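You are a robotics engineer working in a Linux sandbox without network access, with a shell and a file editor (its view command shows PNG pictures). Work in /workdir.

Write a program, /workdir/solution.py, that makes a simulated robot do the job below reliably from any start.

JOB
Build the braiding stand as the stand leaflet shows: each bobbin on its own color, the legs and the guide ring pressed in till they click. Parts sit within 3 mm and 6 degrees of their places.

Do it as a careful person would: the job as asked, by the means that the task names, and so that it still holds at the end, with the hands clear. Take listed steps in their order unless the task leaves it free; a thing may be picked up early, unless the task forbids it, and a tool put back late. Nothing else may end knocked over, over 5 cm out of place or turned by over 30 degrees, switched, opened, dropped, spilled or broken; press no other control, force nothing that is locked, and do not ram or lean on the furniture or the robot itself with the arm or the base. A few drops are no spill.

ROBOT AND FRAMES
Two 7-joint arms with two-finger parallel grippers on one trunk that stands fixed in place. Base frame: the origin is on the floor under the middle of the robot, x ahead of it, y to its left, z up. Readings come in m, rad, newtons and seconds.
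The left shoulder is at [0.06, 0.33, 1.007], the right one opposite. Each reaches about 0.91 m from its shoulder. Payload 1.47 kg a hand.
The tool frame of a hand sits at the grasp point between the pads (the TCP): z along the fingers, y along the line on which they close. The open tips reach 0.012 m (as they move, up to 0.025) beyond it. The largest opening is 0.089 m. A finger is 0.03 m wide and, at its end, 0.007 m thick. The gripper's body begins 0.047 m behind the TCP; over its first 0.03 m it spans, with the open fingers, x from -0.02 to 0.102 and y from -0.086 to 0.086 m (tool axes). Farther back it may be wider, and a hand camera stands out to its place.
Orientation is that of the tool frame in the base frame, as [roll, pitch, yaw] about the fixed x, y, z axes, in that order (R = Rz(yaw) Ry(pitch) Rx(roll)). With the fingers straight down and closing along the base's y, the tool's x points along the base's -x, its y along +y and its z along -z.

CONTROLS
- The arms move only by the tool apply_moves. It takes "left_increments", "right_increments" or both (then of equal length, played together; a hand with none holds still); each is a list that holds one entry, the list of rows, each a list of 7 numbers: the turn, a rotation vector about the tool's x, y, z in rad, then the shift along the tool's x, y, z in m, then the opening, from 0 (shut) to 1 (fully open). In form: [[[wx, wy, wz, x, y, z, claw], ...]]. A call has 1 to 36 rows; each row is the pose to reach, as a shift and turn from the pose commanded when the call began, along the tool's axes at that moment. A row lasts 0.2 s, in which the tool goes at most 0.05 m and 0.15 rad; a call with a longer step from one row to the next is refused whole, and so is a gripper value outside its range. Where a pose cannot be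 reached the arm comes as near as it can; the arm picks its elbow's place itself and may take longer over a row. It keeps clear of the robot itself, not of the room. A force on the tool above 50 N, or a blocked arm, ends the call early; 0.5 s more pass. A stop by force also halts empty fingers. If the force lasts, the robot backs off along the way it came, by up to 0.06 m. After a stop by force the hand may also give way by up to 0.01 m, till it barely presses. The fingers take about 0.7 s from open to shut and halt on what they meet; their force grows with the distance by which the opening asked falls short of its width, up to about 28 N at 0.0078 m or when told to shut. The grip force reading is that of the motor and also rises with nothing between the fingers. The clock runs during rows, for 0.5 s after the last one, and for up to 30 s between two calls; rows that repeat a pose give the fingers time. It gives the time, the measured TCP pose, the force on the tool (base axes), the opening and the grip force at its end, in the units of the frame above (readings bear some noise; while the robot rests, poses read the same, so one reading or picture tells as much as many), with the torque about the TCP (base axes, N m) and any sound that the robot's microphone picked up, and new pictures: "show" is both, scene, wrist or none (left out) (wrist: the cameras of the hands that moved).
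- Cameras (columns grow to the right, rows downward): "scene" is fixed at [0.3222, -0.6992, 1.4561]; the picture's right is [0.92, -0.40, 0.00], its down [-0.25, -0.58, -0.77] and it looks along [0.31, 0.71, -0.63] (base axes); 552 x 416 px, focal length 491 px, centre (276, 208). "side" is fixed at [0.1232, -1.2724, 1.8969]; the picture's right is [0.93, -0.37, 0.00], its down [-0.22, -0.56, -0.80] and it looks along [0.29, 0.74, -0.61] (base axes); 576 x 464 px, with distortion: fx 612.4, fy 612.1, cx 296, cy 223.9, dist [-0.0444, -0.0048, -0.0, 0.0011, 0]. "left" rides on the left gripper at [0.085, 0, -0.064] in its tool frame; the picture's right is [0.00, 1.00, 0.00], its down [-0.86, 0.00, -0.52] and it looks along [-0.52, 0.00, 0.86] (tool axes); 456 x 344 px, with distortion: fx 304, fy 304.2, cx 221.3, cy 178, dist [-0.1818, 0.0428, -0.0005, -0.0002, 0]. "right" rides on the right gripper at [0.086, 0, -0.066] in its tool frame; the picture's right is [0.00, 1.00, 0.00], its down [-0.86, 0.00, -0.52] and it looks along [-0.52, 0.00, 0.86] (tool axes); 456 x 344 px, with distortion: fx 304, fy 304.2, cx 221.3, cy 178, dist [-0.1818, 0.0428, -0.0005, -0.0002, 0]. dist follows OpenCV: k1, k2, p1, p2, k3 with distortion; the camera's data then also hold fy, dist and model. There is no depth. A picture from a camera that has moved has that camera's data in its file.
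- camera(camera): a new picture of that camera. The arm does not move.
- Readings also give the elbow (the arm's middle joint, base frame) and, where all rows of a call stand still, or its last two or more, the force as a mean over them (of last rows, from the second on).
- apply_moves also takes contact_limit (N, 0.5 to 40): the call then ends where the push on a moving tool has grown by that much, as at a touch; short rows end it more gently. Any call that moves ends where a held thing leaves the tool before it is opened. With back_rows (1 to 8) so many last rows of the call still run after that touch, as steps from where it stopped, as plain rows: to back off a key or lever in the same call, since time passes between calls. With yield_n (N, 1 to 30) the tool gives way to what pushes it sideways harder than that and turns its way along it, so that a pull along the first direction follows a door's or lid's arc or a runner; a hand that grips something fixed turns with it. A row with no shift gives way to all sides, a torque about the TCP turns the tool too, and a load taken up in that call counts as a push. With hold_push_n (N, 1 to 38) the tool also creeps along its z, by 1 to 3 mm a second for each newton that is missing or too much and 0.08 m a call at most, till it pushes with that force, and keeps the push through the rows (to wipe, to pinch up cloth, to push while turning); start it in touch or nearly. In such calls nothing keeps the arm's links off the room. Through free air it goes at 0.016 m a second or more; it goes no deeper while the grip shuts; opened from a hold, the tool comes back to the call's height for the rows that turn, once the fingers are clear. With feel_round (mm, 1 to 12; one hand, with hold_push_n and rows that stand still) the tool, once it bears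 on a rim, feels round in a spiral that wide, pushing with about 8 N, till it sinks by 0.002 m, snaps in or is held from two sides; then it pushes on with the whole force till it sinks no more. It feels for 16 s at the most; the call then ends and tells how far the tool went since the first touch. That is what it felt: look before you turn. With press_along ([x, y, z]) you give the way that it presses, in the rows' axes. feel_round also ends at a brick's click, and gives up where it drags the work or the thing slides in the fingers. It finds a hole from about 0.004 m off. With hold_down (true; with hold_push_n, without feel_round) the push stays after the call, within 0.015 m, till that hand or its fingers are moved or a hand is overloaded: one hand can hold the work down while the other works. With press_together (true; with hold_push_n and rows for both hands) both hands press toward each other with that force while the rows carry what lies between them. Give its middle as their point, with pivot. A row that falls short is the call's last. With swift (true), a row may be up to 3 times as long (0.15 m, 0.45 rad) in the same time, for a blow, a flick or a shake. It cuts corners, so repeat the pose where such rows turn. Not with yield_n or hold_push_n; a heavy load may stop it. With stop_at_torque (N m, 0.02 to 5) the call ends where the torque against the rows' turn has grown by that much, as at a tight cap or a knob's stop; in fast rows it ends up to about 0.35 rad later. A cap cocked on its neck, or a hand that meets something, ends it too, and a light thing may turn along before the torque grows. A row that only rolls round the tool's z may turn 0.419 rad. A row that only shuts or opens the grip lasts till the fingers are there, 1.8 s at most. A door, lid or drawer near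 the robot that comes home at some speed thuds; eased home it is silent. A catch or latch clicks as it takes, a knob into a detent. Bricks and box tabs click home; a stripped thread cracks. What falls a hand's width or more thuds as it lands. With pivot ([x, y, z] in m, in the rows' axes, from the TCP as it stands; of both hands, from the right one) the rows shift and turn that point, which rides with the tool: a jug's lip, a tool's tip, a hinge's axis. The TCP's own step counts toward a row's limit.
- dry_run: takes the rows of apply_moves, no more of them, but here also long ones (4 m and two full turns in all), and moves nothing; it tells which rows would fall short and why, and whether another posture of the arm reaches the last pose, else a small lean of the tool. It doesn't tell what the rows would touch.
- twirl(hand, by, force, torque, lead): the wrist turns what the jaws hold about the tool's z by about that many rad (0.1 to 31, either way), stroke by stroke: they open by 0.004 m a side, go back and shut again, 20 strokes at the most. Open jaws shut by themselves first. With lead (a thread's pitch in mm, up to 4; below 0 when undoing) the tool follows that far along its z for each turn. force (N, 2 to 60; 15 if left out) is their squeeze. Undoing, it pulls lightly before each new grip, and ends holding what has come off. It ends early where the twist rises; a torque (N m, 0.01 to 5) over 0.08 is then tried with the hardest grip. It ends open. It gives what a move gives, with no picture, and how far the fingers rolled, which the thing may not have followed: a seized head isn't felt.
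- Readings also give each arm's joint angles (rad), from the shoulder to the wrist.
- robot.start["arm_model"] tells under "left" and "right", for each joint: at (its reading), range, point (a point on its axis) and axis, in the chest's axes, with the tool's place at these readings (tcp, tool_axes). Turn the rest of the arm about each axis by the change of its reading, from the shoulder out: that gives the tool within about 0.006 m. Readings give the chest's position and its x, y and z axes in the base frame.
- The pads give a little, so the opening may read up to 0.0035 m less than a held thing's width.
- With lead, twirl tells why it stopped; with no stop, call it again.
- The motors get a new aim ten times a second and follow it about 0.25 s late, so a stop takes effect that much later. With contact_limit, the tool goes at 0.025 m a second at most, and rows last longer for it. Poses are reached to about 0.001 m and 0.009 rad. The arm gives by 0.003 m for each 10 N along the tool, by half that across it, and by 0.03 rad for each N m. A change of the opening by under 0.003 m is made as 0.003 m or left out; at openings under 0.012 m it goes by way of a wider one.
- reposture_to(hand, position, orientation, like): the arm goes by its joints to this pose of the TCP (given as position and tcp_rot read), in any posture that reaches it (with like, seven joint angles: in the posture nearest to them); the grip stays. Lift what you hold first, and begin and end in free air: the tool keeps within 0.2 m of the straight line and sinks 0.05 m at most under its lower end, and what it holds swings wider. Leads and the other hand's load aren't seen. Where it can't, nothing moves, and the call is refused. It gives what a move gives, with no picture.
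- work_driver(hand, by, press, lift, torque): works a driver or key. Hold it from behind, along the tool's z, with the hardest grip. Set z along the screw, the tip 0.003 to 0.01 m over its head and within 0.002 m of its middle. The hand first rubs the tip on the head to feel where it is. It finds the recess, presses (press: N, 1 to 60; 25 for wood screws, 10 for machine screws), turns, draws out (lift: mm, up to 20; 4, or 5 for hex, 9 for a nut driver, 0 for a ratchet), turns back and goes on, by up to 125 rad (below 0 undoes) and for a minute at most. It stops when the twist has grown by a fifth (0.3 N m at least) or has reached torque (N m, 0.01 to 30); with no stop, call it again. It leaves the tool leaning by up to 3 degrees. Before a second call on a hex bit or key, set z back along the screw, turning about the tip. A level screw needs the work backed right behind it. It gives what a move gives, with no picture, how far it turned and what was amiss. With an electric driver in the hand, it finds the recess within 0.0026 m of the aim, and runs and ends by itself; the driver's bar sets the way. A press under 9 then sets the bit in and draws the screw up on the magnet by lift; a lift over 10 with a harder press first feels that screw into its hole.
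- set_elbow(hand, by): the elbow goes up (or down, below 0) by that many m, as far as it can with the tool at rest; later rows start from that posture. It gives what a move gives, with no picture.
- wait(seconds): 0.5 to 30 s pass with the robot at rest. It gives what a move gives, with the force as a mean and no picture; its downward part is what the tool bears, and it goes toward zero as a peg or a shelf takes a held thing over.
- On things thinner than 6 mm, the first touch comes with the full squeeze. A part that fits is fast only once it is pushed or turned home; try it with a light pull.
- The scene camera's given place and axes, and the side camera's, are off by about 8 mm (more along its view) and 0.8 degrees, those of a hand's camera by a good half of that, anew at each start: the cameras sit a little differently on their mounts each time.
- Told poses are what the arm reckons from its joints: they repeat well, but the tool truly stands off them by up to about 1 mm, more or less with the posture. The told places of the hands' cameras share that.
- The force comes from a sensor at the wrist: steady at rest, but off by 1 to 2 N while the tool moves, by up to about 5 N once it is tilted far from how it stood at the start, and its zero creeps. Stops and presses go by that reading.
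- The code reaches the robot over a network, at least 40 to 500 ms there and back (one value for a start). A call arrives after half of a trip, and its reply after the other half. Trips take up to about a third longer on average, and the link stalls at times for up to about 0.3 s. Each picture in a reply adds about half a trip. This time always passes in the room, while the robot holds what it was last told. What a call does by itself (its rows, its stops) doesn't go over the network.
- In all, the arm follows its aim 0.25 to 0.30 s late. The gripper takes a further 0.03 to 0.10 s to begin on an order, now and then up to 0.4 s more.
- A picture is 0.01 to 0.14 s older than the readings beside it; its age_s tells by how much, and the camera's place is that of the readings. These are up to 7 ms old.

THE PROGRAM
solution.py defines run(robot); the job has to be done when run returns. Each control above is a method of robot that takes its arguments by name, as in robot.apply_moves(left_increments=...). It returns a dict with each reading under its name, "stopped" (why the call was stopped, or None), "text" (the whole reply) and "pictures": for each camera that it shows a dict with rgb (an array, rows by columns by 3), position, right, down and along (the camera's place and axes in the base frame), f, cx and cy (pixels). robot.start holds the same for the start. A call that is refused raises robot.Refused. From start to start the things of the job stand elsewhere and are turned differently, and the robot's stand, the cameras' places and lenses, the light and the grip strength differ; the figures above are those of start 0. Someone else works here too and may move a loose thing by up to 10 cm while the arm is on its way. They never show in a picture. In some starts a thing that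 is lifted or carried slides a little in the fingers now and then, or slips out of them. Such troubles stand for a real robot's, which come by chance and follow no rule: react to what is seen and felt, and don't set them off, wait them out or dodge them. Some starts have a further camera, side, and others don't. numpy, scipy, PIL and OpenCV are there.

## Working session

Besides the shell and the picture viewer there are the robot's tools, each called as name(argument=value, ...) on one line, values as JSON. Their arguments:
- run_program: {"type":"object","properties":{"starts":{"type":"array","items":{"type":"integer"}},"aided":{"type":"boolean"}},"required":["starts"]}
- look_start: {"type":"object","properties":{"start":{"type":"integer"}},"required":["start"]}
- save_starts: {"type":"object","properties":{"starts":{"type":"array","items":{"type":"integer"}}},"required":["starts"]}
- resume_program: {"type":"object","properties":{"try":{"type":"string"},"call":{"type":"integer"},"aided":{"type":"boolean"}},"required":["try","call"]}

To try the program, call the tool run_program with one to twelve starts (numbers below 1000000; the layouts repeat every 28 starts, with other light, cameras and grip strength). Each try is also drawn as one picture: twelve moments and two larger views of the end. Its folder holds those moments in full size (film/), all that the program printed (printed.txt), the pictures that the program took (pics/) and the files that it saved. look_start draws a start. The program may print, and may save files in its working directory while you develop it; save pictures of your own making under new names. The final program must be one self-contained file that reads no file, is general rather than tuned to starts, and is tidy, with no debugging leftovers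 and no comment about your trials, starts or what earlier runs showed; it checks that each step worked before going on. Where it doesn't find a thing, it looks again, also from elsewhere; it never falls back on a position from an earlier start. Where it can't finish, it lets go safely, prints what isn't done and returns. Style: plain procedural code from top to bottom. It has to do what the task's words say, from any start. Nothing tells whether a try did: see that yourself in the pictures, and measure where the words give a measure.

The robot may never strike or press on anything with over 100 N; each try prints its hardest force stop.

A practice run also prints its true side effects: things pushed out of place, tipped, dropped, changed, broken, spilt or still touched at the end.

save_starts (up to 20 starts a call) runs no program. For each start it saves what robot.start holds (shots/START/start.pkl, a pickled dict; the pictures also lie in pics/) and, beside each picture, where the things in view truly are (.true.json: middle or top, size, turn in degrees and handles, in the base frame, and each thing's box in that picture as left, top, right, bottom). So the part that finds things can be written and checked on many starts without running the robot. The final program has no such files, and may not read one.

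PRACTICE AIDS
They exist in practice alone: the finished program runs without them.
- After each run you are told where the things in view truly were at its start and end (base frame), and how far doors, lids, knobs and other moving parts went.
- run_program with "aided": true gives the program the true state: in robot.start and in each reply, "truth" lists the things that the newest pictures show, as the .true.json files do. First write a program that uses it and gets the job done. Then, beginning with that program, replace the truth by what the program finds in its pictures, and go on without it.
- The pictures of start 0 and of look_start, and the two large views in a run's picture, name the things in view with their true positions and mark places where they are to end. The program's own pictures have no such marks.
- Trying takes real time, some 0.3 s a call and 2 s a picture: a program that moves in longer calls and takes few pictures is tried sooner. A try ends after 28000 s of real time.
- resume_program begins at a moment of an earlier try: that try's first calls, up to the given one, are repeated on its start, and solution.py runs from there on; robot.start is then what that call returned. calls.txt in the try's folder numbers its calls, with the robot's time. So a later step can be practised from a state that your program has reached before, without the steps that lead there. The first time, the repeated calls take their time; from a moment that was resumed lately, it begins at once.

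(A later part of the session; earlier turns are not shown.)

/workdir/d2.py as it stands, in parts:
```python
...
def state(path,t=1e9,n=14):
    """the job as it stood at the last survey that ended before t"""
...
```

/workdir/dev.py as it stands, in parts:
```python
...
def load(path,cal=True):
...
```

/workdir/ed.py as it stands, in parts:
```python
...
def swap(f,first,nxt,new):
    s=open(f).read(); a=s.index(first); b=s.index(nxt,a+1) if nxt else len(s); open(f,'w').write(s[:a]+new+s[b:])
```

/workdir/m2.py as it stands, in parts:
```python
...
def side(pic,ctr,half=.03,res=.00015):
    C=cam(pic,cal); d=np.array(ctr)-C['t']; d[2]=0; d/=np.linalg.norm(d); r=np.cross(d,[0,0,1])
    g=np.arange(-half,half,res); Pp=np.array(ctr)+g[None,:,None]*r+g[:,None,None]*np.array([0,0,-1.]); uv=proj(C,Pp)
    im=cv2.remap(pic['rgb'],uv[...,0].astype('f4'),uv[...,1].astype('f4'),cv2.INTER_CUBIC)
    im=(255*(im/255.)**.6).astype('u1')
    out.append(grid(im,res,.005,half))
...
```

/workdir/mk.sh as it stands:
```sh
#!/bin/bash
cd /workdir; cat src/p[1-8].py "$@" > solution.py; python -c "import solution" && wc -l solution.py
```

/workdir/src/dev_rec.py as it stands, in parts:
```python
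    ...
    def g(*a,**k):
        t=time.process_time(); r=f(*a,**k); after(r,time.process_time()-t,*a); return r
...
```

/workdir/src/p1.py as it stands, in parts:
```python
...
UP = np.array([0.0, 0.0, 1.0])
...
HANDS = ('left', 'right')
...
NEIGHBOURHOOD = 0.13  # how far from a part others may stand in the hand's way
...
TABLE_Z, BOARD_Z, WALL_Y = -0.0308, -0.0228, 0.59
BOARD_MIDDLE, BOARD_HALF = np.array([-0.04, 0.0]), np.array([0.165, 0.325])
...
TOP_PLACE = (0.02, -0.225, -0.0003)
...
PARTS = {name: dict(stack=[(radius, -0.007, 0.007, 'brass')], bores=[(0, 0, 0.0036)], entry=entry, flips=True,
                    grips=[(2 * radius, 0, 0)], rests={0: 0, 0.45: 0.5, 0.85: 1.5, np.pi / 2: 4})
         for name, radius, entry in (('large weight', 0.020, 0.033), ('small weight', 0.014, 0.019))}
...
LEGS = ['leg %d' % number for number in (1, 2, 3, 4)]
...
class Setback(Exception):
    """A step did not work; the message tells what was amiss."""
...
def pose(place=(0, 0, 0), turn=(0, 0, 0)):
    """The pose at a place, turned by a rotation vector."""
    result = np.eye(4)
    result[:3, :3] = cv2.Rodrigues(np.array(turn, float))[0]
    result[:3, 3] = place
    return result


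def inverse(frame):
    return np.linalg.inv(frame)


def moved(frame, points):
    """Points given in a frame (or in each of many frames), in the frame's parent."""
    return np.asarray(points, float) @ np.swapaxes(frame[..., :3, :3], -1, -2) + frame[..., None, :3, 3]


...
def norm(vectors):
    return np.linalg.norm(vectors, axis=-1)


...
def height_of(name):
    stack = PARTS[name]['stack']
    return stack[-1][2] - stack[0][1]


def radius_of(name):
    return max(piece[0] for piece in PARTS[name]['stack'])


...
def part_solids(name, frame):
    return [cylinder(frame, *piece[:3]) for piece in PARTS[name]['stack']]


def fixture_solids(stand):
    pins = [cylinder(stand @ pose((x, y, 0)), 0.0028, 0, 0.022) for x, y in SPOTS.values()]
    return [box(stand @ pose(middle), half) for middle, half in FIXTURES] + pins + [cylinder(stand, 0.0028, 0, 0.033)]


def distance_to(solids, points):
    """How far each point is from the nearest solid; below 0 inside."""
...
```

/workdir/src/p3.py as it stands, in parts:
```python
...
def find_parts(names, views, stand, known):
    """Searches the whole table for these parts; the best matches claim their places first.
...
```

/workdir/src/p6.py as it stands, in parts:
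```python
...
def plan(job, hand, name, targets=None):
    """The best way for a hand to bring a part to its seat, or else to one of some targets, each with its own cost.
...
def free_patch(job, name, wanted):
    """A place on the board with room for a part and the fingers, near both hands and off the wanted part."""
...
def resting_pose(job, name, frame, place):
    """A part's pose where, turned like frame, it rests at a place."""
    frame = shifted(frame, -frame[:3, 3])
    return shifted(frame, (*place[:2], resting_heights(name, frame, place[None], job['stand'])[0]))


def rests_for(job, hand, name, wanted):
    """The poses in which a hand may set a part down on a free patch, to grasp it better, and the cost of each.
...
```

```bash
cd /workdir && cat src/p6.py src/p7.py
```

```text
# ---------------------------------------------------------------- planning

def spins():
    """Turns about a part's axis, in steps of 5 degrees."""
    return np.array([pose(turn=angle * UP) for angle in np.radians(np.arange(0, 360, 5))])


def standoff(job, hand, tools):
    """The poses from which the hand comes to these, and to which it draws back."""
    return within_reach(job, hand, tools @ pose((0, 0, -STANDOFF)), 0.003)


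def grasps_for(name, width, side, height):
    """The ways to pinch a point of a part, as poses of the tool in the part's frame, and how poor a hold each gives."""
    part, tip, tools, costs = PARTS[name], tip_reach(width), [], []
    line = [(0, 0, z) for radius, low, high, _ in part['stack'] if 2 * radius > width - 0.003
            for z in np.arange(low + 0.0005, high, 0.001)]
    leans = np.radians(np.arange(-90, 91, 10) if part['flips'] else np.arange(-170, 181, 10))
    ways = (itertools.product(np.radians([0, -4, 4, -8, 8]), [0], (side, -side)) if side else
            itertools.product(leans, (-0.007, 0, 0.007), [0]))
    solids, balls = part_solids(name, np.eye(4)), hand_balls(width + 0.003)
    for (lean, shift, side), depth in itertools.product(ways, (0.001, 0.003, 0.0045, 0.008, 0.012, 0.0155)):
        tool = pose((0, side, height)) @ hand_pose(0, lean) @ pose((shift, 0, depth - tip))
        across, _, along = moved(inverse(tool), line).T
        covered = ((np.abs(across) < 0.0125) & (along < tip - 0.002) & (along > tip - 0.035)).sum()
        clear = side or (distance_to(solids, moved(tool, balls[:, :3])) > balls[:, 3]).all()
        if covered > 3 and clear and (lean or not shift):
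            tools.append(tool)
            costs.append(6 / covered + 25 * abs(shift) + depth + 50 * abs(side * lean))
    return np.array(tools), np.array(costs)


def grips_of(name, for_seat):
    """Widths, each with its grasps and their costs. Only to set a part down will other grips than its first do."""
    grips = [(grip[0], *grasps_for(name, *grip)) for grip in PARTS[name]['grips'][:1 if for_seat else None]]
    if not for_seat and PARTS[name]['flips'] and name != 'top':
        width, depths = height_of(name), np.array([0.005, 0, -0.004])
        on_faces = [pose(turn=(np.pi / 2, 0, 0)) @ pose((0, 0, depth - tip_reach(width))) for depth in depths]
        grips.append((width, np.array(on_faces), 0.6 - 40 * depths))
    return grips


def pose_costs(job, hand, tools, name, frame, width, rise):
    """What speaks against each pose for taking or leaving a part that is at frame; inf rules a pose out.

    The open hand comes and goes along its fingers; closed to the width, it rises or sinks by rise.
    """
    shape, tools = tools.shape[:-2], tools.reshape(-1, 4, 4)
    raised, back = shifted(tools, rise * UP), standoff(job, hand, tools)
    halfway = (tools + back) / 2
    tilt, across = np.arccos(np.clip(-tools[:, 2, 2], -1, 1)), np.abs(tools[:, 1, 3] - job['shoulder'][hand][1])
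    spare = np.min([reach_left(job, hand, poses) for poses in (tools, raised)], 0)
    joints = np.abs(posture_for(job, hand, np.array([tools, back])))
    (fold, roll, _, turn), bend = joints.max(0).T[3:], joints.min(0)[:, 5]
    costs = (tilt ** 2 + 0.02 * turn ** 2 + 0.5 * (turn / 2.6) ** 6 + 0.7 * np.exp(-spare / 0.015)
             + 0.7 * expit((0.35 - bend) / 0.05) + 3 * expit((across - 0.54) / 0.02))
    costs[(tilt > 1.1) | (spare < 0.002) | (fold > 2.9) | (roll > 2) | (bend < 0.25) | (turn > 2.8)] = np.inf
    solids = obstacles(job, hand, [name])
    upright = solids[len(FIXTURES):]
    own = [] if name == 'top' else part_solids(name, frame)
    for poses, opening, things, scale in (
            (tools, width, solids, 0.0015), (tools, width + ROOM, solids, 0.0015), (tools, width + ROOM, upright, 0.003),
            (halfway, width + ROOM, solids + own, 0.003), (back, width + ROOM, solids + own, 0.005),
            (raised, width, solids, 0.005)):
        live = np.flatnonzero(np.isfinite(costs))
        free = gaps(job, hand, poses[live], hand_balls(opening), things).min(1)
        costs[live] += np.where(free < 0.001, np.inf, np.exp(-np.maximum(free, 0) / scale))
    return costs.reshape(shape)


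def leaving_costs(job, hand, name, target, tools, width):
    """What speaks against leaving a part at a target with each of these poses of the tool in the part's frame."""
    part = PARTS[name]
    rests = {300 * slack: shifted(target, (part.get('proud', 0) + slack) * UP) for slack in (0, part.get('slack', 0))}
    return np.min([pose_costs(job, hand, rest @ tools, name, rest, width, part['entry'] + HOVER) + cost
                   for cost, rest in rests.items()], 0)


def plan(job, hand, name, targets=None):
    """The best way for a hand to bring a part to its seat, or else to one of some targets, each with its own cost.

    Gives the way's cost, the width to close on, the part's pose and the tool's as it is taken, and the part's pose
    as it is left.
    """
    step, best = 18 if name == 'top' and not targets else 1, (np.inf, None, None, None, None)
    for width, grasps, hold in grips_of(name, not targets):
        tools, ends = spins()[:, None] @ grasps, [job['parts'][name]] + [job['parts'][name] @ FLIP] * PARTS[name]['flips']
        takings = []
        for frame in ends:
            wrist_turns = 3 - np.einsum('...ij,ij', (frame @ tools)[..., :3, :3], job['aim'][hand][:3, :3])
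            takings.append(pose_costs(job, hand, frame @ tools, name, frame, width, 0.03) + 0.04 * wrist_turns + hold)
            for failed in [tool for user, tool in job['failed'] if user == hand]:
                takings[-1] += 0.5 + 1.5 * np.exp(-(((frame @ tools - failed) * (3, 3, 3, 70)) ** 2).sum((-1, -2)))
        usable = np.isfinite(takings).any((0, 1))
        if not usable.any():
            continue
        tools, takings = tools[:, usable], np.array(takings)[..., usable]
        for target, cost in targets or [(seat_of(job, name), 0)]:
            if cost + takings.min() < best[0]:
                places = leaving_costs(job, hand, name, target, tools, width).reshape(-1, step, usable.sum())
                costs = cost + takings + np.tile(places.min(0), (len(places), 1))
                end, spin, grasp = np.unravel_index(costs.argmin(), costs.shape)
                turn = places[:, spin % step, grasp].argmin() * step + spin % step - spin
                best = min(best, (costs.min(), width, ends[end], ends[end] @ tools[spin, grasp], target @ spins()[turn]),
                           key=lambda way: way[0])
    return best


def seat_of(job, name):
    return job['stand'] @ pose(SEATS[name])


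def is_seated(job, name):
    frame = job['parts'][name]
    upright = is_upright(frame) or PARTS[name]['flips'] and is_upright(frame @ FLIP)
    return upright and norm((frame - seat_of(job, name))[:3, 3]) < 0.006


def free_patch(job, name, wanted):
    """A place on the board with room for a part and the fingers, near both hands and off the wanted part."""
    size = max(radius_of(name), height_of(name) / 2)
    grid = np.mgrid[-1:1:28j, -1:1:56j].reshape(2, -1).T * (BOARD_HALF - max(0.03, 0.7 * size)) + BOARD_MIDDLE
    points = moved(job['stand'], np.c_[grid, np.full(len(grid), BOARD_Z + 0.01)])
    others = [solid for other, frame in job['parts'].items() if other != name for solid in part_solids(other, frame)]
    room = distance_to(fixture_solids(job['stand'])[1:] + others, points) - size
    far = np.max([norm(points - job['shoulder'][hand]) for hand in HANDS], 0)
    in_the_way = (norm(points - job['parts'][wanted][:3, 3]) < NEIGHBOURHOOD + 0.03) & (name != wanted)
    return points[np.argmin(far + np.exp(-room / 0.015) + 100 * in_the_way)]


def resting_pose(job, name, frame, place):
    """A part's pose where, turned like frame, it rests at a place."""
    frame = shifted(frame, -frame[:3, 3])
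    return shifted(frame, (*place[:2], resting_heights(name, frame, place[None], job['stand'])[0]))


def rests_for(job, hand, name, wanted):
    """The poses in which a hand may set a part down on a free patch, to grasp it better, and the cost of each.

    There it stands upright, leans so little that it rights itself, or lies on its side.
    """
    place = moved(job['stand'], [TOP_PLACE])[0] if name == 'top' else free_patch(job, name, wanted)
    away = place - job['shoulder'][hand]
    outward, rests = np.arctan2(away[1], away[0]), []
    for tilt, cost in PARTS[name]['rests'].items():
        for heading in np.arange(6 if tilt else 1) * np.pi / 3:
            frame = pose(turn=(outward + heading) * UP) @ pose(turn=(0, -tilt, 0))
            awkward = tilt > 1 and (1 - np.cos(heading * (1 + PARTS[name]['flips'])))
            rests.append((resting_pose(job, name, frame, place), 3 + cost + awkward))
    return rests


def choose(job, wanted):
    """The next move toward building a part in: the part to take, the hand, and the rests to set it down on.

    The rests are None where the wanted part can go straight to its seat. Where it cannot be grasped at all,
    its nearest neighbour is cleared away.
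    """
    away = {name: norm((frame - job['parts'][wanted])[:3, 3]) for name, frame in job['parts'].items()
            if name == wanted or name not in job['done'] + ['top']}
    options = [(plan(job, hand, wanted)[0], wanted, hand, None) for hand in HANDS]
    for name in sorted((name for name in away if away[name] < NEIGHBOURHOOD), key=away.get):
        if min(option[0] for option in options) > 5:
            for hand in HANDS:
                rests = rests_for(job, hand, name, wanted)
                options.append((plan(job, hand, name, rests)[0], name, hand, rests))
        cost, *choice = min(options, key=lambda option: option[0])
        if cost < np.inf:
            return choice
    raise Setback('no grasp was found')


# ---------------------------------------------------------------- handling

def feel_to(job, hand, end, pace=0.004):
    """Goes slowly to a pose and stops at a touch. Gives how far short it ended."""
    for _ in range(3):
        poses = between(job['aim'][hand], end, pace)
        if send(job, hand, poses[:30], contact_limit=4) or len(poses) <= 30:
            break
    return norm((measured(job, hand) - end)[:3, 3])


def bear_down(job, hand, zero, force, depth):
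    """Presses straight down, up to a click, that force or that depth, and then takes the load off.

    The arm gives sideways under load, so each step steers against the drift and the side force.
    """
    start, aim = measured(job, hand), job['aim'][hand]
    for _ in range(30):
        load, now = force_on(job, hand) - zero, measured(job, hand)
        if job['clicked'] or load[2] > force or now[2, 3] < start[2, 3] - depth:
            break
        step = 0.7 * (start - now)[:3, 3] + 0.0003 * load
        step[2] = -min(0.0035, 0.0015 + (force - load[2]) / 3000)
        ahead = shifted(job['aim'][hand], step) @ pose(turn=0.7 * turn_of(inverse(now) @ start))
        if send(job, hand, [ahead] * 2, loaded=True):
            break
    back = shifted(aim, (measured(job, hand) - start)[2, 3] * UP)
    send(job, hand, between(job['aim'][hand], back, 0.008), loaded=True)


def feel_round(job, hand, zero):
    """Lets the hand, which bears on a rim, feel for the hole in a spiral and sink into it. Ends without load."""
    aim = job['aim'][hand]
    send(job, hand, [aim] * 2, hold_push_n=9, feel_round=4, press_along=(-aim[2, :3]).tolist())
    load = force_on(job, hand) - zero
    if norm(load) > 3:
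        send(job, hand, [shifted(job['aim'][hand], 0.012 * load / max(norm(load), 20))] * 2, loaded=True)
    job['aim'][hand] = measured(job, hand)


def look_again(job, hand, name):
    """Renews a part's pose with a close picture, and checks that it is still where the survey showed it."""
    frame, close, blockers = job['parts'][name], photograph(job, hand), blockers_of(job, [name])
    views, waiting = [close] + job['views'], name in LEGS + ['top'] and is_upright(frame)
    if not waiting:
        merit, tumbled = judge_again(name, frame, views, blockers)
        resting = (0.0, None) if name in LEGS + ['top'] else search_near(name, frame[:3, 3], views, job['stand'], blockers)
        frame = resting[1] if resting[0] > max(merit - 0.06, 0) else tumbled
    merit, seen = judge(name, frame, [close], blockers, STANDING)
    if merit < LEAST_MERIT - 0.1 or norm((seen - frame)[:3, 3]) > 0.005:
        job['trying'] = []
        raise Setback('it is no longer where it was seen')
    job['parts'][name] = seen if waiting else frame


def holds(job, hand):
    return abs(opening_of(job, hand) - job['width'] + 0.001) < 0.004


def check_hold(job, hand):
    if not holds(job, hand):
        raise Setback('the fingers stand at %.1f mm' % (1000 * opening_of(job, hand)))


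def pick_up(job, hand, name, rests):
    """Takes a part and lifts it, bound for its seat or else for one of the rests. Gives the pose to leave it in."""
    for looked in (False, True):
        cost, width, frame, tool, goal = plan(job, hand, name, rests)
        if cost == np.inf:
            raise Setback('no grasp was found')
        job['trying'], job['width'] = [(hand, tool)], width
        set_fingers(job, hand, width + ROOM)
        travel(job, hand, standoff(job, hand, tool))
        if not looked:
            look_again(job, hand, name)
    job['way out'] = job['aim'][hand]
    if feel_to(job, hand, tool) > 0.004:
        raise Setback('the fingers touched something on their way to it')
    set_fingers(job, hand, 0)
    check_hold(job, hand)
    lag = (inverse(tool) @ measured(job, hand))[:3, 3] * (1, 0, 1)  # the fingers centre the part along y
    job['held'], job['clicked'] = (name, shifted(inverse(tool) @ frame, -lag)), False
    job['origin'], job['way out'] = inverse(job['stand']) @ frame, None
    move(job, hand, shifted(measured(job, hand), 0.03 * UP))
    check_hold(job, hand)
    return goal


def look_in_hand(job, hand, grasp, doubt):
    """Takes a picture from which it corrects both how the part sits in the fingers and where the stand is.

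    A part that has slid or swung far from the given grasp must match better by doubt to be believed.
    """
    name, view, tool = job['held'][0], photograph(job, hand), measured(job, hand)
    pinch = pose((0, 0, tip_reach(job['width']) - 0.008))
    size = np.array([radius_of(name), radius_of(name), height_of(name) / 2])
    roll, twist = (0.01, 0.04) if name == 'top' else (0.004, 0.004)  # the top rolls on the finger in its bore

    def slid(change):
        return pinch @ pose(change[:3] + (0, 0, slide), change[3:6] + (0, swing, 0)) @ inverse(pinch) @ grasp

    def in_camera(change, view):  # the last two unknowns allow for chamfered edges
        return inverse(view['camera']) @ tool @ slid(change) @ np.diag([*(1 + change[[6, 6, 7]] / size), 1])

    results = [(0.3 - doubt, grasp)]
    for slide, swing in itertools.product((0, -0.003, 0.003, 0.006, 0.009), SWINGS):
        spread = (0.0015 + 0.01 * abs(swing), 0.0007, 0.002 if slide else 0.0007,
                  roll, 0.015 + min(abs(swing), 0.06), twist, 0.0003, 0.0003)
        change, (share,) = align(name, [view], in_camera, spread, [], (5, 3, 2, 2))
        if share > 0.25:
            merit = merit_of(name, tool @ slid(change), [view], [], share)
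            results.append((merit - doubt * bool(slide or swing), slid(change)))
    job['held'] = name, best_of(results)[1]
    refit_stand(job, [view], blockers_of(job, [name])[2:] + part_solids(name, tool @ job['held'][1]), 0.0015)


def thread_on(job, hand, goal, entry, attempt):
    """Lowers the held part onto its pin or into its socket, which begins at entry above the goal.

    Where it meets the rim, it lifts and tries again a little to the side. Squat parts also feel their way
    round on the rim; a leg or the top would turn in the fingers. Tells whether it went down and came to bear.
    """
    name, grasp = job['held']
    tool, rim, zero = goal @ inverse(grasp), entry, force_on(job, hand)

    def gap():
        return (measured(job, hand) - tool)[2, 3]

    for count in range(6):
        angle, radius = 2.4 * count + attempt, (0.0007 + 0.0002 * attempt) * np.sqrt(count)
        aside = radius * np.array([np.cos(angle), np.sin(angle), 0])
        move(job, hand, shifted(tool, aside + (rim + 0.0035) * UP))
        if feel_to(job, hand, shifted(tool, aside - 0.007 * UP), 0.0025) < 0.0015:
            return False
        if gap() < rim - 0.0035 and (gap() > 0.002 or name in LEGS):
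            bear_down(job, hand, zero, 15 if name in LEGS else 6, gap() + 0.004)
        for _ in range(2 * (count % 4 == 0 and name not in LEGS + ['top'])):
            if gap() > entry / 2:
                feel_round(job, hand, zero)
        if gap() < entry / 2:
            return norm((measured(job, hand) - tool)[:2, 3]) < 0.007
        rim = max(gap(), entry - 0.002)
    return False


def let_go(job, hand, frame):
    """Opens the fingers, leaves the part at frame and draws back."""
    name = job['held'][0]
    set_fingers(job, hand, job['width'] + ROOM)
    job['parts'][name], job['held'] = frame, None
    move(job, hand, standoff(job, hand, measured(job, hand)))


def put_down(job, hand, goal):
    """Leaves the held part standing or lying free."""
    name, grasp = job['held']
    travel(job, hand, shifted(goal @ inverse(grasp), 0.025 * UP))
    feel_to(job, hand, shifted(goal @ inverse(grasp), -0.004 * UP))
    rights_itself = goal[2, 2] > 0.8
    let_go(job, hand, resting_pose(job, name, np.eye(4), goal[:3, 3]) if rights_itself else goal)


def insert(job, hand, on_stand, entry):
    """Brings the held part onto a pin or into a socket, at a pose in the stand's frame, and leaves it there."""
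    name, grasp = job['held']

    def hover():
        return shifted(job['stand'] @ on_stand @ inverse(job['held'][1]), (entry + HOVER) * UP)

    travel(job, hand, hover())
    for attempt, doubt in enumerate((0.13, 0.02, 0, 0.13, 0.02) if name in LEGS + ['top'] else (0.25, 0, 1)):
        check_hold(job, hand)
        look_in_hand(job, hand, grasp, doubt)
        move(job, hand, hover())
        if thread_on(job, hand, job['stand'] @ on_stand, entry, attempt):
            let_go(job, hand, job['stand'] @ on_stand)
            return
        move(job, hand, hover())
    raise Setback('it did not go into its seat')


def press_home(job, hand, name):
    """Presses a part down with the fingertips till it clicks: a leg on its shoulder, the ring on its flange."""
    seat, is_leg = seat_of(job, name), name in LEGS
    opening, height = (0.007, 0.058) if is_leg else (0.038, 0.0105)
    tools = []
    for lean in np.radians(np.arange(-30, 31, 5)):
        edge = (0, 0, -0.007 * np.tan(abs(lean))) if is_leg else (0.012 * np.sign(lean), 0, 0)
        tools.append(pose((0, 0, height + PARTS[name]['proud'] + 0.004)) @ hand_pose(0, lean)
                     @ pose(edge - tip_reach(opening) * UP))
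    tools = (seat @ spins()[:, None] @ np.array(tools)).reshape(-1, 4, 4)
    costs = pose_costs(job, hand, tools, name, seat, opening, 0.01) + 8 * (1 + tools[:, 2, 2])
    if costs.min() == np.inf:
        raise Setback('no way to press it was found')
    tool = tools[costs.argmin()]
    set_fingers(job, hand, opening + ROOM * is_leg)
    travel(job, hand, (tool + standoff(job, hand, tool)) / 2)
    job['way out'] = standoff(job, hand, tool)
    feel_to(job, hand, tool)
    zero = force_on(job, hand)
    if is_leg:
        set_fingers(job, hand, 0)
    feel_to(job, hand, shifted(measured(job, hand), -0.012 * UP))
    bear_down(job, hand, zero, 42, 0.008)
    set_fingers(job, hand, opening + ROOM * is_leg)
    move(job, hand, job['way out'])
    job['way out'] = None


def in_seat(job, name, views):
    """Whether the pictures show a part in its seat."""
    seat = seat_of(job, name)
    merit, frame = judge(name, seat, views, blockers_of(job, [name]), STANDING)
    return merit > 0.3 and norm((frame - seat)[:3, 3]) < 0.005


# ---------------------------------------------------------------- the job

def build_in(job, name):
    """Does one step of the leaflet, or else moves the part or its neighbour so that it can be grasped better."""
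    job['searches'] = 0 if name in job['parts'] else job['searches'] + 1
    if name not in job['parts']:
        raise Setback('it was not found')
    if not is_seated(job, name):
        part, hand, rests = choose(job, name)
        use_hand(job, hand)
        goal = pick_up(job, hand, part, rests)
        if rests:
            put_down(job, hand, goal)
            job['trying'], job['failed'] = [], []
            take_stock(job)
            return
        insert(job, hand, inverse(job['stand']) @ goal, PARTS[name]['entry'])
        if not in_seat(job, name, [photograph(job, hand)]):
            raise Setback('the picture does not show it in its seat')
    if 'proud' in PARTS[name]:
        for _ in range(3):
            if not job['clicked']:
                press_home(job, job['hand'], name)
        if not job['clicked']:
            job['doubts'].append('no click was heard from the ' + name)
    job['done'].append(name)
    job['trying'], job['failed'], job['clicked'] = [], [], False


def free_hand(job):
    """After a setback: puts what the hand still holds back where it came from, and draws the hand clear."""
    hand, tried, job['trying'] = job['hand'], job['trying'], []
    if not job['held'] or holds(job, hand):  # a slip does not speak against the grasp
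        job['failed'] += tried
    if job['held'] and holds(job, hand):
        name, origin = job['held'][0], job['origin']
        try:
            if name in LEGS and is_upright(origin):
                insert(job, hand, origin, 0.0145)
            else:
                put_down(job, hand, job['stand'] @ origin)
        except Setback as setback:
            print('the %s could not be put back: %s' % (name, setback))
            feel_to(job, hand, shifted(job['aim'][hand], -0.3 * UP))
            let_go(job, hand, measured(job, hand) @ job['held'][1])
    job['held'] = None
    set_fingers(job, hand, min(opening_of(job, hand) + ROOM * (job['claw'][hand] == 0), FULL_OPENING))
    way_out, job['way out'] = job['way out'], None
    if way_out is not None:
        move(job, hand, way_out)


def run(robot):
    job, setbacks, lost = new_job(robot), 0, True
    try:
        get_ready(job)
    except Setback as setback:
        print('not done: nothing was built, as', setback)
        return
    for name in SEATS:
        for _ in range(14):
            if name in job['done'] or setbacks > 20 or job['searches'] > 2:
                break
            try:
                if lost:
                    take_stock(job)
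                    lost = False
                build_in(job, name)
            except (Setback, robot.Refused) as setback:
                print('%s: %s' % (name, setback))
                setbacks, lost = setbacks + 1, True
                with contextlib.suppress(Setback, robot.Refused):
                    free_hand(job)
        if name not in job['done']:
            print('not done:', ', '.join(name for name in SEATS if name not in job['done']))
            break
    with contextlib.suppress(Setback, robot.Refused):
        travel(job, job['hand'], parking_pose(job['hand']))
    for doubt in job['doubts']:
        print('not confirmed:', doubt)
```

```bash
cd /workdir && cat src/dev_rec.py src/dev_drop.py d2.py t19.py t20.py t10.py ed.py tr.py
```

```text
import pickle,sys,time
np.set_printoptions(precision=4,suppress=True,linewidth=170)
LOG=dict(views=[],sends=[],events=[])
JOB={}
def say(*a):
    t=JOB['job']['reading']['time'] if 'job' in JOB else 0
    LOG['events'].append('%6.1f '%t+' '.join(str(x) for x in a))
_new_job=new_job
def new_job(robot):
    JOB['job']=_new_job(robot); return JOB['job']
_photograph=photograph
def photograph(job,hand):
    robot=job['robot']; got={}
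    class R:
        def camera(self,**k):
            got['r']=robot.camera(**k); return got['r']
    job['robot']=R()
    try: v=_photograph(job,hand)
    finally: job['robot']=robot
    pic=dict(got['r']['pictures'][hand])
    LOG['views'].append(dict(tag=sys._getframe(1).f_code.co_name,hand=hand,pic=pic,tool=measured(job,hand),opening=opening_of(job,hand),truth=got['r'].get('truth'),
        q=job['reading'][hand+'_joint angles'],time=job['reading']['time'],parts=dict(job['parts']),stand=job.get('stand'),held=job['held'],mount=job['mount'][hand],done=list(job['done']),board=dict(job['board'][hand])))
    JOB['truth']=got['r'].get('truth')
    return v
_send=send
def send(job,hand,poses,loaded=False,**o):
    r=_send(job,hand,poses,loaded,**o); R=job['reading']
    who=sys._getframe(1).f_code.co_name
    LOG['sends'].append(dict(hand=hand,who=who,end=poses[-1],o=o,r={k:v for k,v in R.items() if k not in('pictures','truth')}))
    lag=(measured(job,hand)-poses[-1])[:3,3]*1000
    if who not in('move','set_fingers') or (who=='set_fingers' and job['claw'][hand]==0) or r or R.get('heard') or (norm(lag)>3 and len(poses)<20):
        say('   ',who,hand[0],measured(job,hand)[:3,3],'lag',lag.round(1),'F',force_on(job,hand).round(1),'op',R[hand+'_opening'],R.get('heard') or '',('touch' if 'changed by as much' in r else r[:150]) if r else '',R.get('the %s tool went since the first touch'%hand,''),R[hand+'_joint angles'] if who=='move' else '')
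    return r
def mm(v): return (np.array(v)*1000).round(1)
def near_truth(frame):
    T=JOB.get('truth')
    if not T: return ''
    t=min(T,key=lambda t:norm(frame[:3,3]-t['centre'])); return 'truth %s err %s tilt %s'%(t['name'],mm(frame[:3,3]-t['centre']),t['tilt'])
def wrap(name,after):
    f=globals()[name]
    def g(*a,**k):
        t=time.process_time(); r=f(*a,**k); after(r,time.process_time()-t,*a); return r
    globals()[name]=g
def deg(f): return round(float(np.degrees(np.arccos(np.clip(f[2,2],-1,1)))),1)
wrap('choose',lambda r,t,job,name:say('CHOOSE',name,r[1],'seat' if r[2] is None else ('relay',r[0],r[2][0][0][:3,3]),'%.1fs'%t))
def _plan(r,t,job,hand,name,target=None):
    if r[1] is None: say('  plan',hand,'none'); return
    w=r[1]; r=r[:1]+r[2:]
    g=inverse(r[2])@r[1]; pl=r[3]@inverse(g)
    say('  plan',hand,'%.2f'%r[0],'pick tilt %.0f %s'%(180-deg(r[2]),posture_for(job,hand,r[2])[4:].round(1)),'place tilt %.0f %s'%(180-deg(pl),posture_for(job,hand,pl)[4:].round(1)),'grasp',mm(g[:3,3]),'w%.0f to %.0f'%(1000*w,deg(r[3])) if target else '','%.1fs'%t)
wrap('plan',_plan)
def _rp(r,t,job,hand,tool,j):
    R=job['reading']; LOG['sends'].append(dict(hand=hand,who='reposture',end=tool,o={},r={k:v for k,v in R.items() if k not in('pictures','truth')}))
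    d=joints_of(job,hand)-j
    if not r or abs(d[1])>.05 or np.abs(d[3:]).max()>.15 or abs(d[0])>.4 or norm((measured(job,hand)-tool)[:3,3])>.003 or R.get('heard'): say('  reposture',hand,r,np.round(j,2),d.round(2),mm((measured(job,hand)-tool)[:3,3]),R.get('heard') or '')
wrap('reposture',_rp)
wrap('look_again',lambda r,t,job,hand,name:say('  look',job['parts'][name][:3,3],deg(job['parts'][name]),near_truth(job['parts'][name]),'%.1fs'%t))
def _judge(r,t,name,frame,*a):
    who=sys._getframe(2).f_code.co_name
    if who in('in_seat','look_again') or who=='take_stock' and r[0]<.65: say('  judge',who,name,'%.2f'%r[0],mm((r[1]-frame)[:3,3]))
wrap('judge',_judge)
def _sn(r,t,name,place,*a):
    if sys._getframe(2).f_code.co_name=='look_again': say('  search %.2f'%r[0],'' if r[1] is None else (mm(r[1][:3,3]-place),deg(r[1])))
wrap('search_near',_sn)
def _al(r,t,name,*a):
    who=sys._getframe(2).f_code.co_name
    if name=='base': say('  align',who,name,mm(r[0]),np.round(r[1],2))
wrap('align',_al)
def _mo(r,t,*a):
    f=sys._getframe(2)
    if f.f_code.co_name=='look_in_hand': L=f.f_locals; JOB.setdefault('ih',[]).append((r,L['change'][:5]+(0,0,L['slide'],0,L['swing']),bool(L['slide'] or L['swing'])))
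wrap('merit_of',_mo)
def _ih(r,t,job,hand,grasp,doubt):
    R=JOB.pop('ih',[]); z=[(0,np.zeros(5),0)]; a=([x for x in R if not x[2]]+z)[0]; b=max([x for x in R if x[2]]+z,key=lambda x:x[0])
    say('  in hand %.2f'%a[0],mm(a[1]),'alt %.2f'%b[0],mm(b[1]),'TAKEN' if b[0]-doubt>a[0] else '',near_truth(measured(job,hand)@job['held'][1]))
wrap('search_tumbled',lambda r,t,name,*a:say('  tumbled',name,[('%.2f'%m,f[:3,3].round(3).tolist(),deg(f)) for m,f in [r] if f is not None],'%.0fs'%t))
wrap('look_in_hand',_ih)
wrap('thread_on',lambda r,t,job,hand,goal,entry,a:say('  lowered',r,mm((measured(job,hand)@job['held'][1]-goal)[:3,3])))
wrap('take_stock',lambda r,t,job:say('STOCK %.0fs'%t,job['stands']['left'][:3,3],job['stands']['right'][:3,3],{n:(f[:3,3].round(3).tolist(),deg(f)) for n,f in job['parts'].items() if n not in job['done']}))
_init=Setback.__init__
def _sb(self,*a): _init(self,*a); say('SETBACK',*a)
Setback.__init__=_sb
_run=run
def run(robot):
    try: _run(robot)
    finally:
        LOG['truth']=robot.start.get('truth'); pickle.dump(LOG,open('data.pkl','wb')); open('log.txt','w').write('\n'.join(LOG['events'])+'\n')

# practice only: lets go of parts on purpose, to exercise the recovery
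import random
DROP=dict(rng=None,seen=set(),phase=None,p=0.5)
def _drop(job,hand,poses,k):
    rows=rows_for(job,hand,poses)
    for row in rows[hand+'_increments'][0][k:]: row[6]=(job['width']+0.02)/FULL_OPENING
    job['reading']=job['robot'].apply_moves(**rows); job['aim'][hand]=measured(job,hand); job['claw'][hand]=job['width']+0.02
    job['reading']=job['robot'].wait(seconds=1)
    say('DROPPED',job['held'][0],DROP['phase'],poses[k][:3,3]); DROP['phase']=None; job['held']=None; job['trying']=[]
    raise Setback('dropped on purpose')
_pick=pick_up
def pick_up(job,hand,name,rests):
    goal=_pick(job,hand,name,rests); DROP['phase']=None
    R=DROP['rng']=DROP['rng'] or random.Random(int(1e7*job['stand'][0,3]))
    if name not in DROP['seen'] and R.random()<DROP['p']:
        DROP['phase']=R.choice(['lift','swing','swing'])
        if DROP['phase']=='lift':
            DROP['seen'].add(name); _drop(job,hand,[shifted(job['aim'][hand],z*UP) for z in (.004,.008,.012)],0)
    DROP['seen'].add(name)
    return goal
_swing=swing
def swing(job,hand,end):
    if DROP['phase']=='swing' and job['held']:
        a,b=joints_of(job,hand),posture_for(job,hand,end); P=[job['aim'][hand]]
        off=job['aim'][hand]@inverse(tool_at(job,hand,a))
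        for j in np.linspace(a,b,200):
            p=off@tool_at(job,hand,j); d=inverse(P[-1])@p
            if norm(d[:3,3])>.035 or norm(turn_of(d))>.1: P.append(p)
        P=P[1:]+[P[-1]]; k=DROP['rng'].randrange(min(len(P),28)); _drop(job,hand,P[:k+3],k)
    _swing(job,hand,end)
from dev import *
import dev
def views(path,tag=None):
    D=pickle.load(open(path+'/data.pkl','rb')); out=[]
    for v in D['views']:
        if tag and v['tag']!=tag: continue
        w=make_view(v['pic']); w.update({k:v[k] for k in v if k!='pic'}); w.update(fingers=finger_solids(v['tool'],v['opening'])); w['camera']=w['told']@v['mount']; w['raw']=v['pic']['rgb']; out.append(w)
    return out
def up(v,sc,gamma=.7):
    return cv2.resize((255*(np.asarray(v['raw'])/255.)**gamma).astype(np.uint8)[:,:,::-1],None,fx=sc,fy=sc,interpolation=cv2.INTER_CUBIC)
def dots(im,v,name,frame,sc,col=(255,0,255)):
    p=shown_edges(v,name,inverse(v['camera'])@frame,[])[1]
    for q in p:
        x,y=((q+.5)*sc-.5).round().astype(int)
        if 0<=x<im.shape[1]-1 and 0<=y<im.shape[0]-1: im[y:y+2,x:x+2]=col
    return im
def state(path,t=1e9,n=14):
    """the job as it stood at the last survey that ended before t"""
    V=[v for v in views(path,'survey') if v['time']<t][-n:]; v=V[-1]
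    job=dict(shoulder=SH,stand=v['stand'],parts=dict(v['parts']),done=v['done'],failed=[],held=None,views=V,aim={h:parking_pose(h) for h in HANDS},searches=0,hand=v['hand'],board={})
    for h in HANDS:
        W=[w for w in V if w['hand']==h]
        job['board'][h]=dict(colour=board_colour(W,W[-1]['stand']),height=job['stand'][2,3]+BOARD_Z)
        for w in W: w['board']=job['board'][h]; w['camera']=job['stand']@inverse(w['stand'])@w['camera']
    return job
# lost-part search + plan on recorded surveys
from dev import *
from d2 import *
C=[('022_start252',897,'leg 1'),('022_start259',403,'red bobbin'),('022_start261',601,'red bobbin'),('022_start261',1713,'ring'),('021_start242',270,'small weight'),('021_start244',535,'leg 2')]
deg=lambda f: round(float(np.degrees(np.arccos(np.clip(f[2,2],-1,1)))))
for r,t,n in C[int(sys.argv[1])::2]:
    job=state('runs/'+r,t); known={m:f for m,f in job['parts'].items() if m!=n}
    t0=time.time(); F=find_parts([n],job['views'],job['stand'],known); t1=time.time()
    if n not in F: print(r,'not found'); continue
    job['parts'][n]=F[n]; print(r,n,F[n][:3,3],deg(F[n]),'%.0fs'%(t1-t0))
    for k in range(6):
        try: m,h,rests=choose(job,n)
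        except Setback as e: print('   ',e); break
        c,w,f,tool,goal=plan(job,h,m,rests); g=inverse(tool)@f
        print('   ',r,m,h,'relay' if rests else 'seat','%.2f'%c,w,'tilts',180-deg(tool),180-deg(goal@inverse(g)),'goal',goal[:3,3],deg(goal),(g[:3,3]*1000).round())
        if not rests: break
        job['parts'][m]=goal
# short story of drops and setbacks
import re,sys
for path in sys.argv[1:]:
    print('==',path[5:]); L=open(path+'/log.txt').read().split('\n'); name=None; out=[]; pl=''
    for l in L:
        l=re.sub(' +',' ',l.strip()); t=l.split(' ')[0].split('.')[0]
        m=re.search(r'CHOOSE (.*?) (left|right) (seat|\(.relay)',l)
        if m:
            if m.group(1)!=name: out.append('\n'+m.group(1)+':'); name=m.group(1)
            out.append(m.group(2)[0].upper()+('' if m.group(3)=='seat' else '-relay'))
        m=re.search(r'plan \w+ (\S+) pick tilt (\d+).*place tilt (\d+).*?\] (w\d+ to \d+)?',l)
        if m: pl='%s %s>%s %s'%(m.group(1),m.group(2),m.group(3),re.findall(r'w\d+ to \d+',l) or '')
        if 'set_fingers' in l and pl: out.append('(%s)'%pl.strip()); pl=''
        if 'DROPPED' in l: out.append('DROP@%s z%s'%(t,re.search(r'(\S+?) ?\]',l).group(1)[:4]))
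        elif 'SETBACK' in l and 'purpose' not in l:
            s=l.split('SETBACK ')[1]; out.append('!%s@%s'%('SLIP' if 'left the tool' in s else s[:22],t))
        if 'STOCK' in l and name:
            m=re.search(r"'%s': \((\[.*?\]), (\S+?)\)"%name,l); out.append('%s/%.0f'%(m.group(1).replace(' ',''),float(m.group(2))) if m else 'gone')
        if 'lowered False' in l: out.append('miss')
    print('\n'.join(x for x in ' '.join(out).split('\n') if re.search('DROP|!|relay|miss',x)))
# planner + travel on a mock robot
from dev import *
import dev,json
deg=lambda f:180-np.degrees(np.arccos(np.clip(f[2,2],-1,1)))
PL,PC,RC=dev.plan,dev.pose_costs,dev.route_cost
def mock(L,names=SEATS):
    job=dict(shoulder=SH,parts=dict(L['parts']),stand=L['stand'],stands={h:L['stand'] for h in HANDS},done=[],held=None,views=[],hand='left',clicks=0,searches=0,doubts=[],failed=[],claw={h:.089 for h in HANDS},aim={h:parking_pose(h) for h in HANDS},cur='ring')
    notes=[]
    def _send(job,hand,poses,loaded=False,**o):
        job['aim'][hand]=poses[-1]; q=posture_for(job,hand,np.array(poses))
        if reach_left(job,hand,np.array(poses)).min()<-.005: notes.append('!!OUT OF REACH')
        if q[:,5].min()<.2 or np.abs(q[:,6]).max()>2.95 or np.abs(q[:,4]).max()>2.3 or q[:,3].max()>3: notes.append('!!wrist %s'%q[-1,3:].round(2))
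    def _rep(job,hand,tool,j): job['aim'][hand]=tool; return True
    dev.send=_send; dev.reposture=_rep; dev.measured=lambda job,h:job['aim'][h]; dev.joints_of=lambda job,h:posture_for(job,h,job['aim'][h])
    dev.opening_of=lambda job,h:max(job['claw'][h],PARTS[job['cur']]['width'] if job['claw'][h]==0 else 0)
    dev.look_again=lambda *a:True; dev.look_in_hand=lambda *a:None; dev.in_seat=lambda *a:True; dev.force_on=lambda *a:np.zeros(3); dev.photograph=lambda *a:None
    def _bd(job,*a): job['clicks']+=1
    dev.bear_down=_bd
    dev.feel_to=lambda job,h,end,*a:(_send(job,h,[end]),0)[1]
    dev.thread_on=lambda job,h,goal,entry:(_send(job,h,[goal@inverse(job['held'][1])]),True)[1]
    def _ts(job):
        for h in sorted(HANDS,key=lambda h:h!=job['hand']):
            use_hand(job,h)
            for t in survey_poses(job,h):
                try: travel(job,h,t)
                except Setback as e: notes.append('!!survey '+str(e))
    dev.take_stock=_ts
    def _plan(job,hand,name,target):
        r=PL(job,hand,name,target); job['last']=(hand,r); return r
    dev.plan=_plan
    out=[]
    if L.get('survey',True): _ts(job)
    for name in SEATS:
        job['cur']=name
        if name not in names:
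            job['done'].append(name); job['parts'][name]=seat_of(job,name); continue
        for k in range(4):
            if name in job['done']: break
            t0=time.time(); msg=''
            try: build_in(job,name)
            except Setback as e:
                msg='!!!! '+str(e); job['done'].append(name); job['held']=None; job['parts'][name]=seat_of(job,name); job['aim']={h:parking_pose(h) for h in HANDS}
            msg+=' '.join(sorted(set(notes))[:2]); notes.clear()
            h,r=job['last']
            if r[1] is None: out.append((name,np.inf,msg)); continue
            g=inverse(r[2])@r[1]; pl=r[3]@inverse(g)
            out.append((name,r[0],'%s %s pick %2.0f%s place %2.0f%s g%s %s %.0fs'%(h[0],'seat' if name in job['done'] else 'RELAY%.0f'%(180-deg(r[3])),deg(r[2]),posture_for(job,h,r[2])[4:].round(1),deg(pl),posture_for(job,h,pl)[4:].round(1),(g[:3,3]*1000).round(0),msg,time.time()-t0)))
    return out
if __name__=='__main__':
    lim=float(sys.argv[1])
    for k in sys.argv[2:]:
        print('layout',k)
        for n,c,m in mock(pickle.load(open('layouts/%02d.pkl'%int(k),'rb'))):
            if c>lim or '!!' in m or 'RELAY' in m: print('  %-13s %.2f %s'%(n,c,m),flush=True)
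def sub(f,a,b,n=1):
    s=open(f).read(); assert s.count(a)>=1,(f,a); assert n==0 or s.count(a)==n,(f,a,s.count(a)); open(f,'w').write(s.replace(a,b))
def swap(f,first,nxt,new):
    s=open(f).read(); a=s.index(first); b=s.index(nxt,a+1) if nxt else len(s); open(f,'w').write(s[:a]+new+s[b:])
import json,pickle,numpy as np
def truth(i):
    T={}
    for c in ['scene','side','left','right']:
        try: d=json.load(open(f'shots/{i}/pics/000_{c}.true.json'))
        except: continue
        for t in d['things']:
            T[(t['name'],tuple(t['centre']))]=t
    return [T[k] for k in sorted(T)]
if __name__=='__main__':
  for i in range(28):
    T=truth(i)
    b=np.array([t for t in T if 'top' in t['name']][0]['centre'])+[-.06,.225,0]
    s=f'{i:2d} B({b[0]:.2f},{b[1]:.3f}) '
    for t in T:
        n=t['name']
        if n.startswith('stand') or 'top' in n: 
            if t['yaw']!=-90: s+='YAW!'
            continue
        c=t['centre']
        s+=f" {n[0].upper()}({(c[0]-b[0])*1000:.0f},{(c[1]-b[1])*1000:.0f},{(c[2]-.74)*1000:.0f}"+(f",t{t['tilt']}" if t['tilt'] else '')+')'
    print(s)
```

```bash
cd /workdir && cat dev.py && cat > e1.py <<'EOF'
from ed import *
swap('src/p6.py','def free_patch(','def resting_pose(','''def free_patches(job, name, wanted):
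    """Places on the board, well apart, with room for a part and the fingers, near both hands and off the wanted part."""
    size = max(radius_of(name), height_of(name) / 2)
    grid = np.mgrid[-1:1:28j, -1:1:56j].reshape(2, -1).T * (BOARD_HALF - max(0.03, 0.7 * size)) + BOARD_MIDDLE
    points = moved(job['stand'], np.c_[grid, np.full(len(grid), BOARD_Z + 0.01)])
    others = [solid for other, frame in job['parts'].items() if other != name for solid in part_solids(other, frame)]
    room = distance_to(fixture_solids(job['stand'])[1:] + others, points) - size
    far = np.max([norm(points - job['shoulder'][hand]) for hand in HANDS], 0)
    in_the_way = (norm(points - job['parts'][wanted][:3, 3]) < NEIGHBOURHOOD + 0.03) & (name != wanted)
    costs, patches = far + np.exp(-room / 0.015) + 100 * in_the_way, []
    while len(patches) < (4 if name in LEGS else 2) and (not patches or costs.min() < 2.5):
        patches.append(points[costs.argmin()])
        costs[norm(points - patches[-1]) < 0.12] = np.inf
    return patches


''')
swap('src/p6.py','def rests_for(',None,'''def rests_for(job, name, wanted):
    """The poses in which a part may be set down to be grasped anew, each with the cost of going on from there.

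    It stands upright, leans so little that it rights itself, or lies on its side.
    """
    def onward(frame):
        later = {**job, 'failed': [], 'parts': {**job['parts'], name: frame}}
        return 2 + min(10, *(plan(later, hand, name)[0] for hand in HANDS))

    rests = []
    for place in moved(job['stand'], [TOP_PLACE]) if name == 'top' else free_patches(job, name, wanted):
        standing = None if name in LEGS else onward(resting_pose(job, name, np.eye(4), place))
        for tilt, cost in PARTS[name]['rests'].items():
            for heading in np.arange(8 if tilt else 1) * np.pi / 4:
                frame = resting_pose(job, name, pose(turn=heading * UP) @ pose(turn=(0, tilt, 0)), place)
                rests.append((frame, cost + (onward(frame) if name in LEGS else standing)))
    return sorted(rests, key=lambda rest: rest[1])


def choose(job, wanted):
    """The next move toward building a part in: the part to take, the hand, and the rests to set it down on.

    The rests are None where the wanted part can go straight to its seat. Where it cannot be grasped at all,
    its nearest neighbour is cleared away.
    """
    away = {name: norm((frame - job['parts'][wanted])[:3, 3]) for name, frame in job['parts'].items()
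            if name == wanted or name not in job['done'] + ['top']}
    options = [(plan(job, hand, wanted)[0], wanted, hand, None) for hand in HANDS]
    for name in sorted((name for name in away if away[name] < NEIGHBOURHOOD), key=away.get):
        if min(option[0] for option in options) > 5:
            rests = rests_for(job, name, wanted)
            options += [(plan(job, hand, name, rests)[0], name, hand, rests) for hand in HANDS]
        cost, *choice = min(options, key=lambda option: option[0])
        if cost < np.inf:
            return choice
    raise Setback('no grasp was found')


''')
EOF
python e1.py && ./mk.sh >/dev/null && cat > t21.py <<'EOF'
# cache the lost-part states
from dev import *
from d2 import *
C=[('022_start252',897,'leg 1'),('022_start259',403,'red bobbin'),('022_start261',601,'red bobbin'),('021_start242',270,'small weight'),('021_start244',535,'leg 2')]
for r,t,n in C[int(sys.argv[1])::2]:
    job=state('runs/'+r,t); known={m:f for m,f in job['parts'].items() if m!=n}
    job['parts'].update(find_parts([n],job['views'],job['stand'],known)); job['views']=[]
    pickle.dump((job,n),open('cases/%s_%d.pkl'%(r,t),'wb'))
EOF
mkdir -p cases; (python t21.py 0 & python t21.py 1; wait); cat > t22.py <<'EOF'
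from dev import *
deg=lambda f: round(float(np.degrees(np.arccos(np.clip(f[2,2],-1,1)))))
for path in sys.argv[1:]:
    job,n=pickle.load(open(path,'rb')); print(path,n,job['parts'][n][:3,3],deg(job['parts'][n]))
    for k in range(5):
        t0=time.time()
        try: m,h,rests=choose(job,n)
        except Setback as e: print('   ',e,'%.0fs'%(time.time()-t0)); break
        c,w,f,tool,goal=plan(job,h,m,rests); g=inverse(tool)@f
        print('   ',m,h,'relay' if rests else 'seat','%.2f'%c,w,'tilts',180-deg(tool),180-deg(goal@inverse(g)),'goal',goal[:3,3],deg(goal),(g[:3,3]*1000).round(),'%.0fs'%(time.time()-t0),flush=True)
        if not rests: break
        job['parts'][m]=goal if m in LEGS or deg(goal)==90 else resting_pose(job,m,np.eye(4),goal[:3,3])
EOF
ls cases; (python t22.py cases/021* > o1.txt & python t22.py cases/022* > o2.txt; wait); cat o1.txt o2.txt
```

```text
import os; os.environ["OMP_NUM_THREADS"]=os.environ["OPENBLAS_NUM_THREADS"]="1"
import os,glob,pickle,time,sys
SRC=''.join(open(f'/workdir/src/p{k}.py').read() for k in range(1,9) if os.path.exists(f'/workdir/src/p{k}.py'))
exec(SRC)
from mont import mont
np.set_printoptions(precision=3,suppress=True,linewidth=170)
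SH={'left':np.array([.06,.33,1.007]),'right':np.array([.06,-.33,1.007])}
def load(path,cal=True):
    D=pickle.load(open(path,'rb')); V=[]
    for v in D['views']:
        w=make_view(v['pic']); w.update({k:v[k] for k in v if k!='pic'}); w.update(fingers=finger_solids(v['tool'],v['opening'])); w['camera']=w['told']@v.get('mount',np.eye(4)); V.append(w)
    job=dict(mount={},shoulder=SH,parts={},done=[],held=None,white={})
    if cal:
        for h in HANDS:
            vs=[v for v in V if v['hand']==h][:6]
            job['stand']=calibrate(job,h,vs)
        for v in V: v['camera']=v['told']@job['mount'][v['hand']]
    T={}
    for tr in [D['truth']]+[v['truth'] for v in V[:12]]:
        for t in tr or []: T[(t['name'],tuple(t['centre']))]=t
    return job,V,list(T.values())
def surveys():
    out=[]
    for p in sorted(glob.glob('/workdir/runs/01[013]_*/data.pkl')):
        if len(pickle.load(open(p,'rb'))['views'])==12: out.append(p)
    return out
KIND={'large counterweight':'large weight','small counterweight':'small weight','wound bobbin':'red bobbin','round stand top':'top','stand leg':'leg 1','guide ring':'ring'}
def draw(view,name,frame,col=(255,0,255),sc=3,im=None):
    im=cv2.resize(view['image'].clip(0,255).astype(np.uint8)[:,:,::-1],None,fx=sc,fy=sc,interpolation=cv2.INTER_CUBIC) if im is None else im
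    ic=inverse(view['camera'])@frame; e=outline(name,inverse(ic)[:3,3])
    for p in pixels(view,moved(ic,e[:,:3])):
        x,y=((p+.5)*sc-.5).round().astype(int)
        if 0<=x<im.shape[1]-1 and 0<=y<im.shape[0]-1: im[y:y+2,x:x+2]=col
    return im
def crop(im,view,frame,half,sc=3):
    c=((project(view,[frame[:3,3]])[0]+.5)*sc).clip(-2000,4000); return cv2.getRectSubPix(im,(2*half,2*half),(float(c[0]),float(c[1])))
021_start242_270.pkl
021_start244_535.pkl
022_start252_897.pkl
022_start259_403.pkl
022_start261_601.pkl
cases/021_start242_270.pkl small weight [ 0.686 -0.032  0.786] 91
    small weight right seat 4.31 0.028 tilts 61 30 goal [0.69  0.014 0.795] 0 [-7.  0. 24.] 1s
cases/021_start244_535.pkl leg 2 [ 0.671 -0.071  0.79 ] 84
    leg 2 right relay 6.41 0.016 tilts 48 11 goal [ 0.535 -0.061  0.775] 90 [ 7.  0. 24.] 28s
    leg 2 left seat 1.77 0.016 tilts 50 40 goal [ 0.726 -0.05   0.828] 0 [-24.   0.  46.] 2s
cases/022_start252_897.pkl leg 1 [0.699 0.04  0.789] 81
    no grasp was found 26s
cases/022_start259_403.pkl red bobbin [0.643 0.176 0.779] 91
    leg 2 left relay 5.59 0.016 tilts 40 50 goal [ 0.534 -0.     0.775] 90 [-36.   0.  52.] 36s
    red bobbin left seat 3.03 0.03 tilts 51 40 goal [0.755 0.015 0.788] 0 [ 0.  0. 24.] 1s
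cases/022_start261_601.pkl red bobbin [0.709 0.121 0.784] 0
    green bobbin left relay 3.73 0.03 tilts 20 20 goal [ 0.516 -0.008  0.767] 0 [-7. -0. 22.] 13s
    red bobbin right seat 3.93 0.03 tilts 40 40 goal [ 0.757 -0.035  0.789] 0 [ 7.  0. 24.] 1s
```

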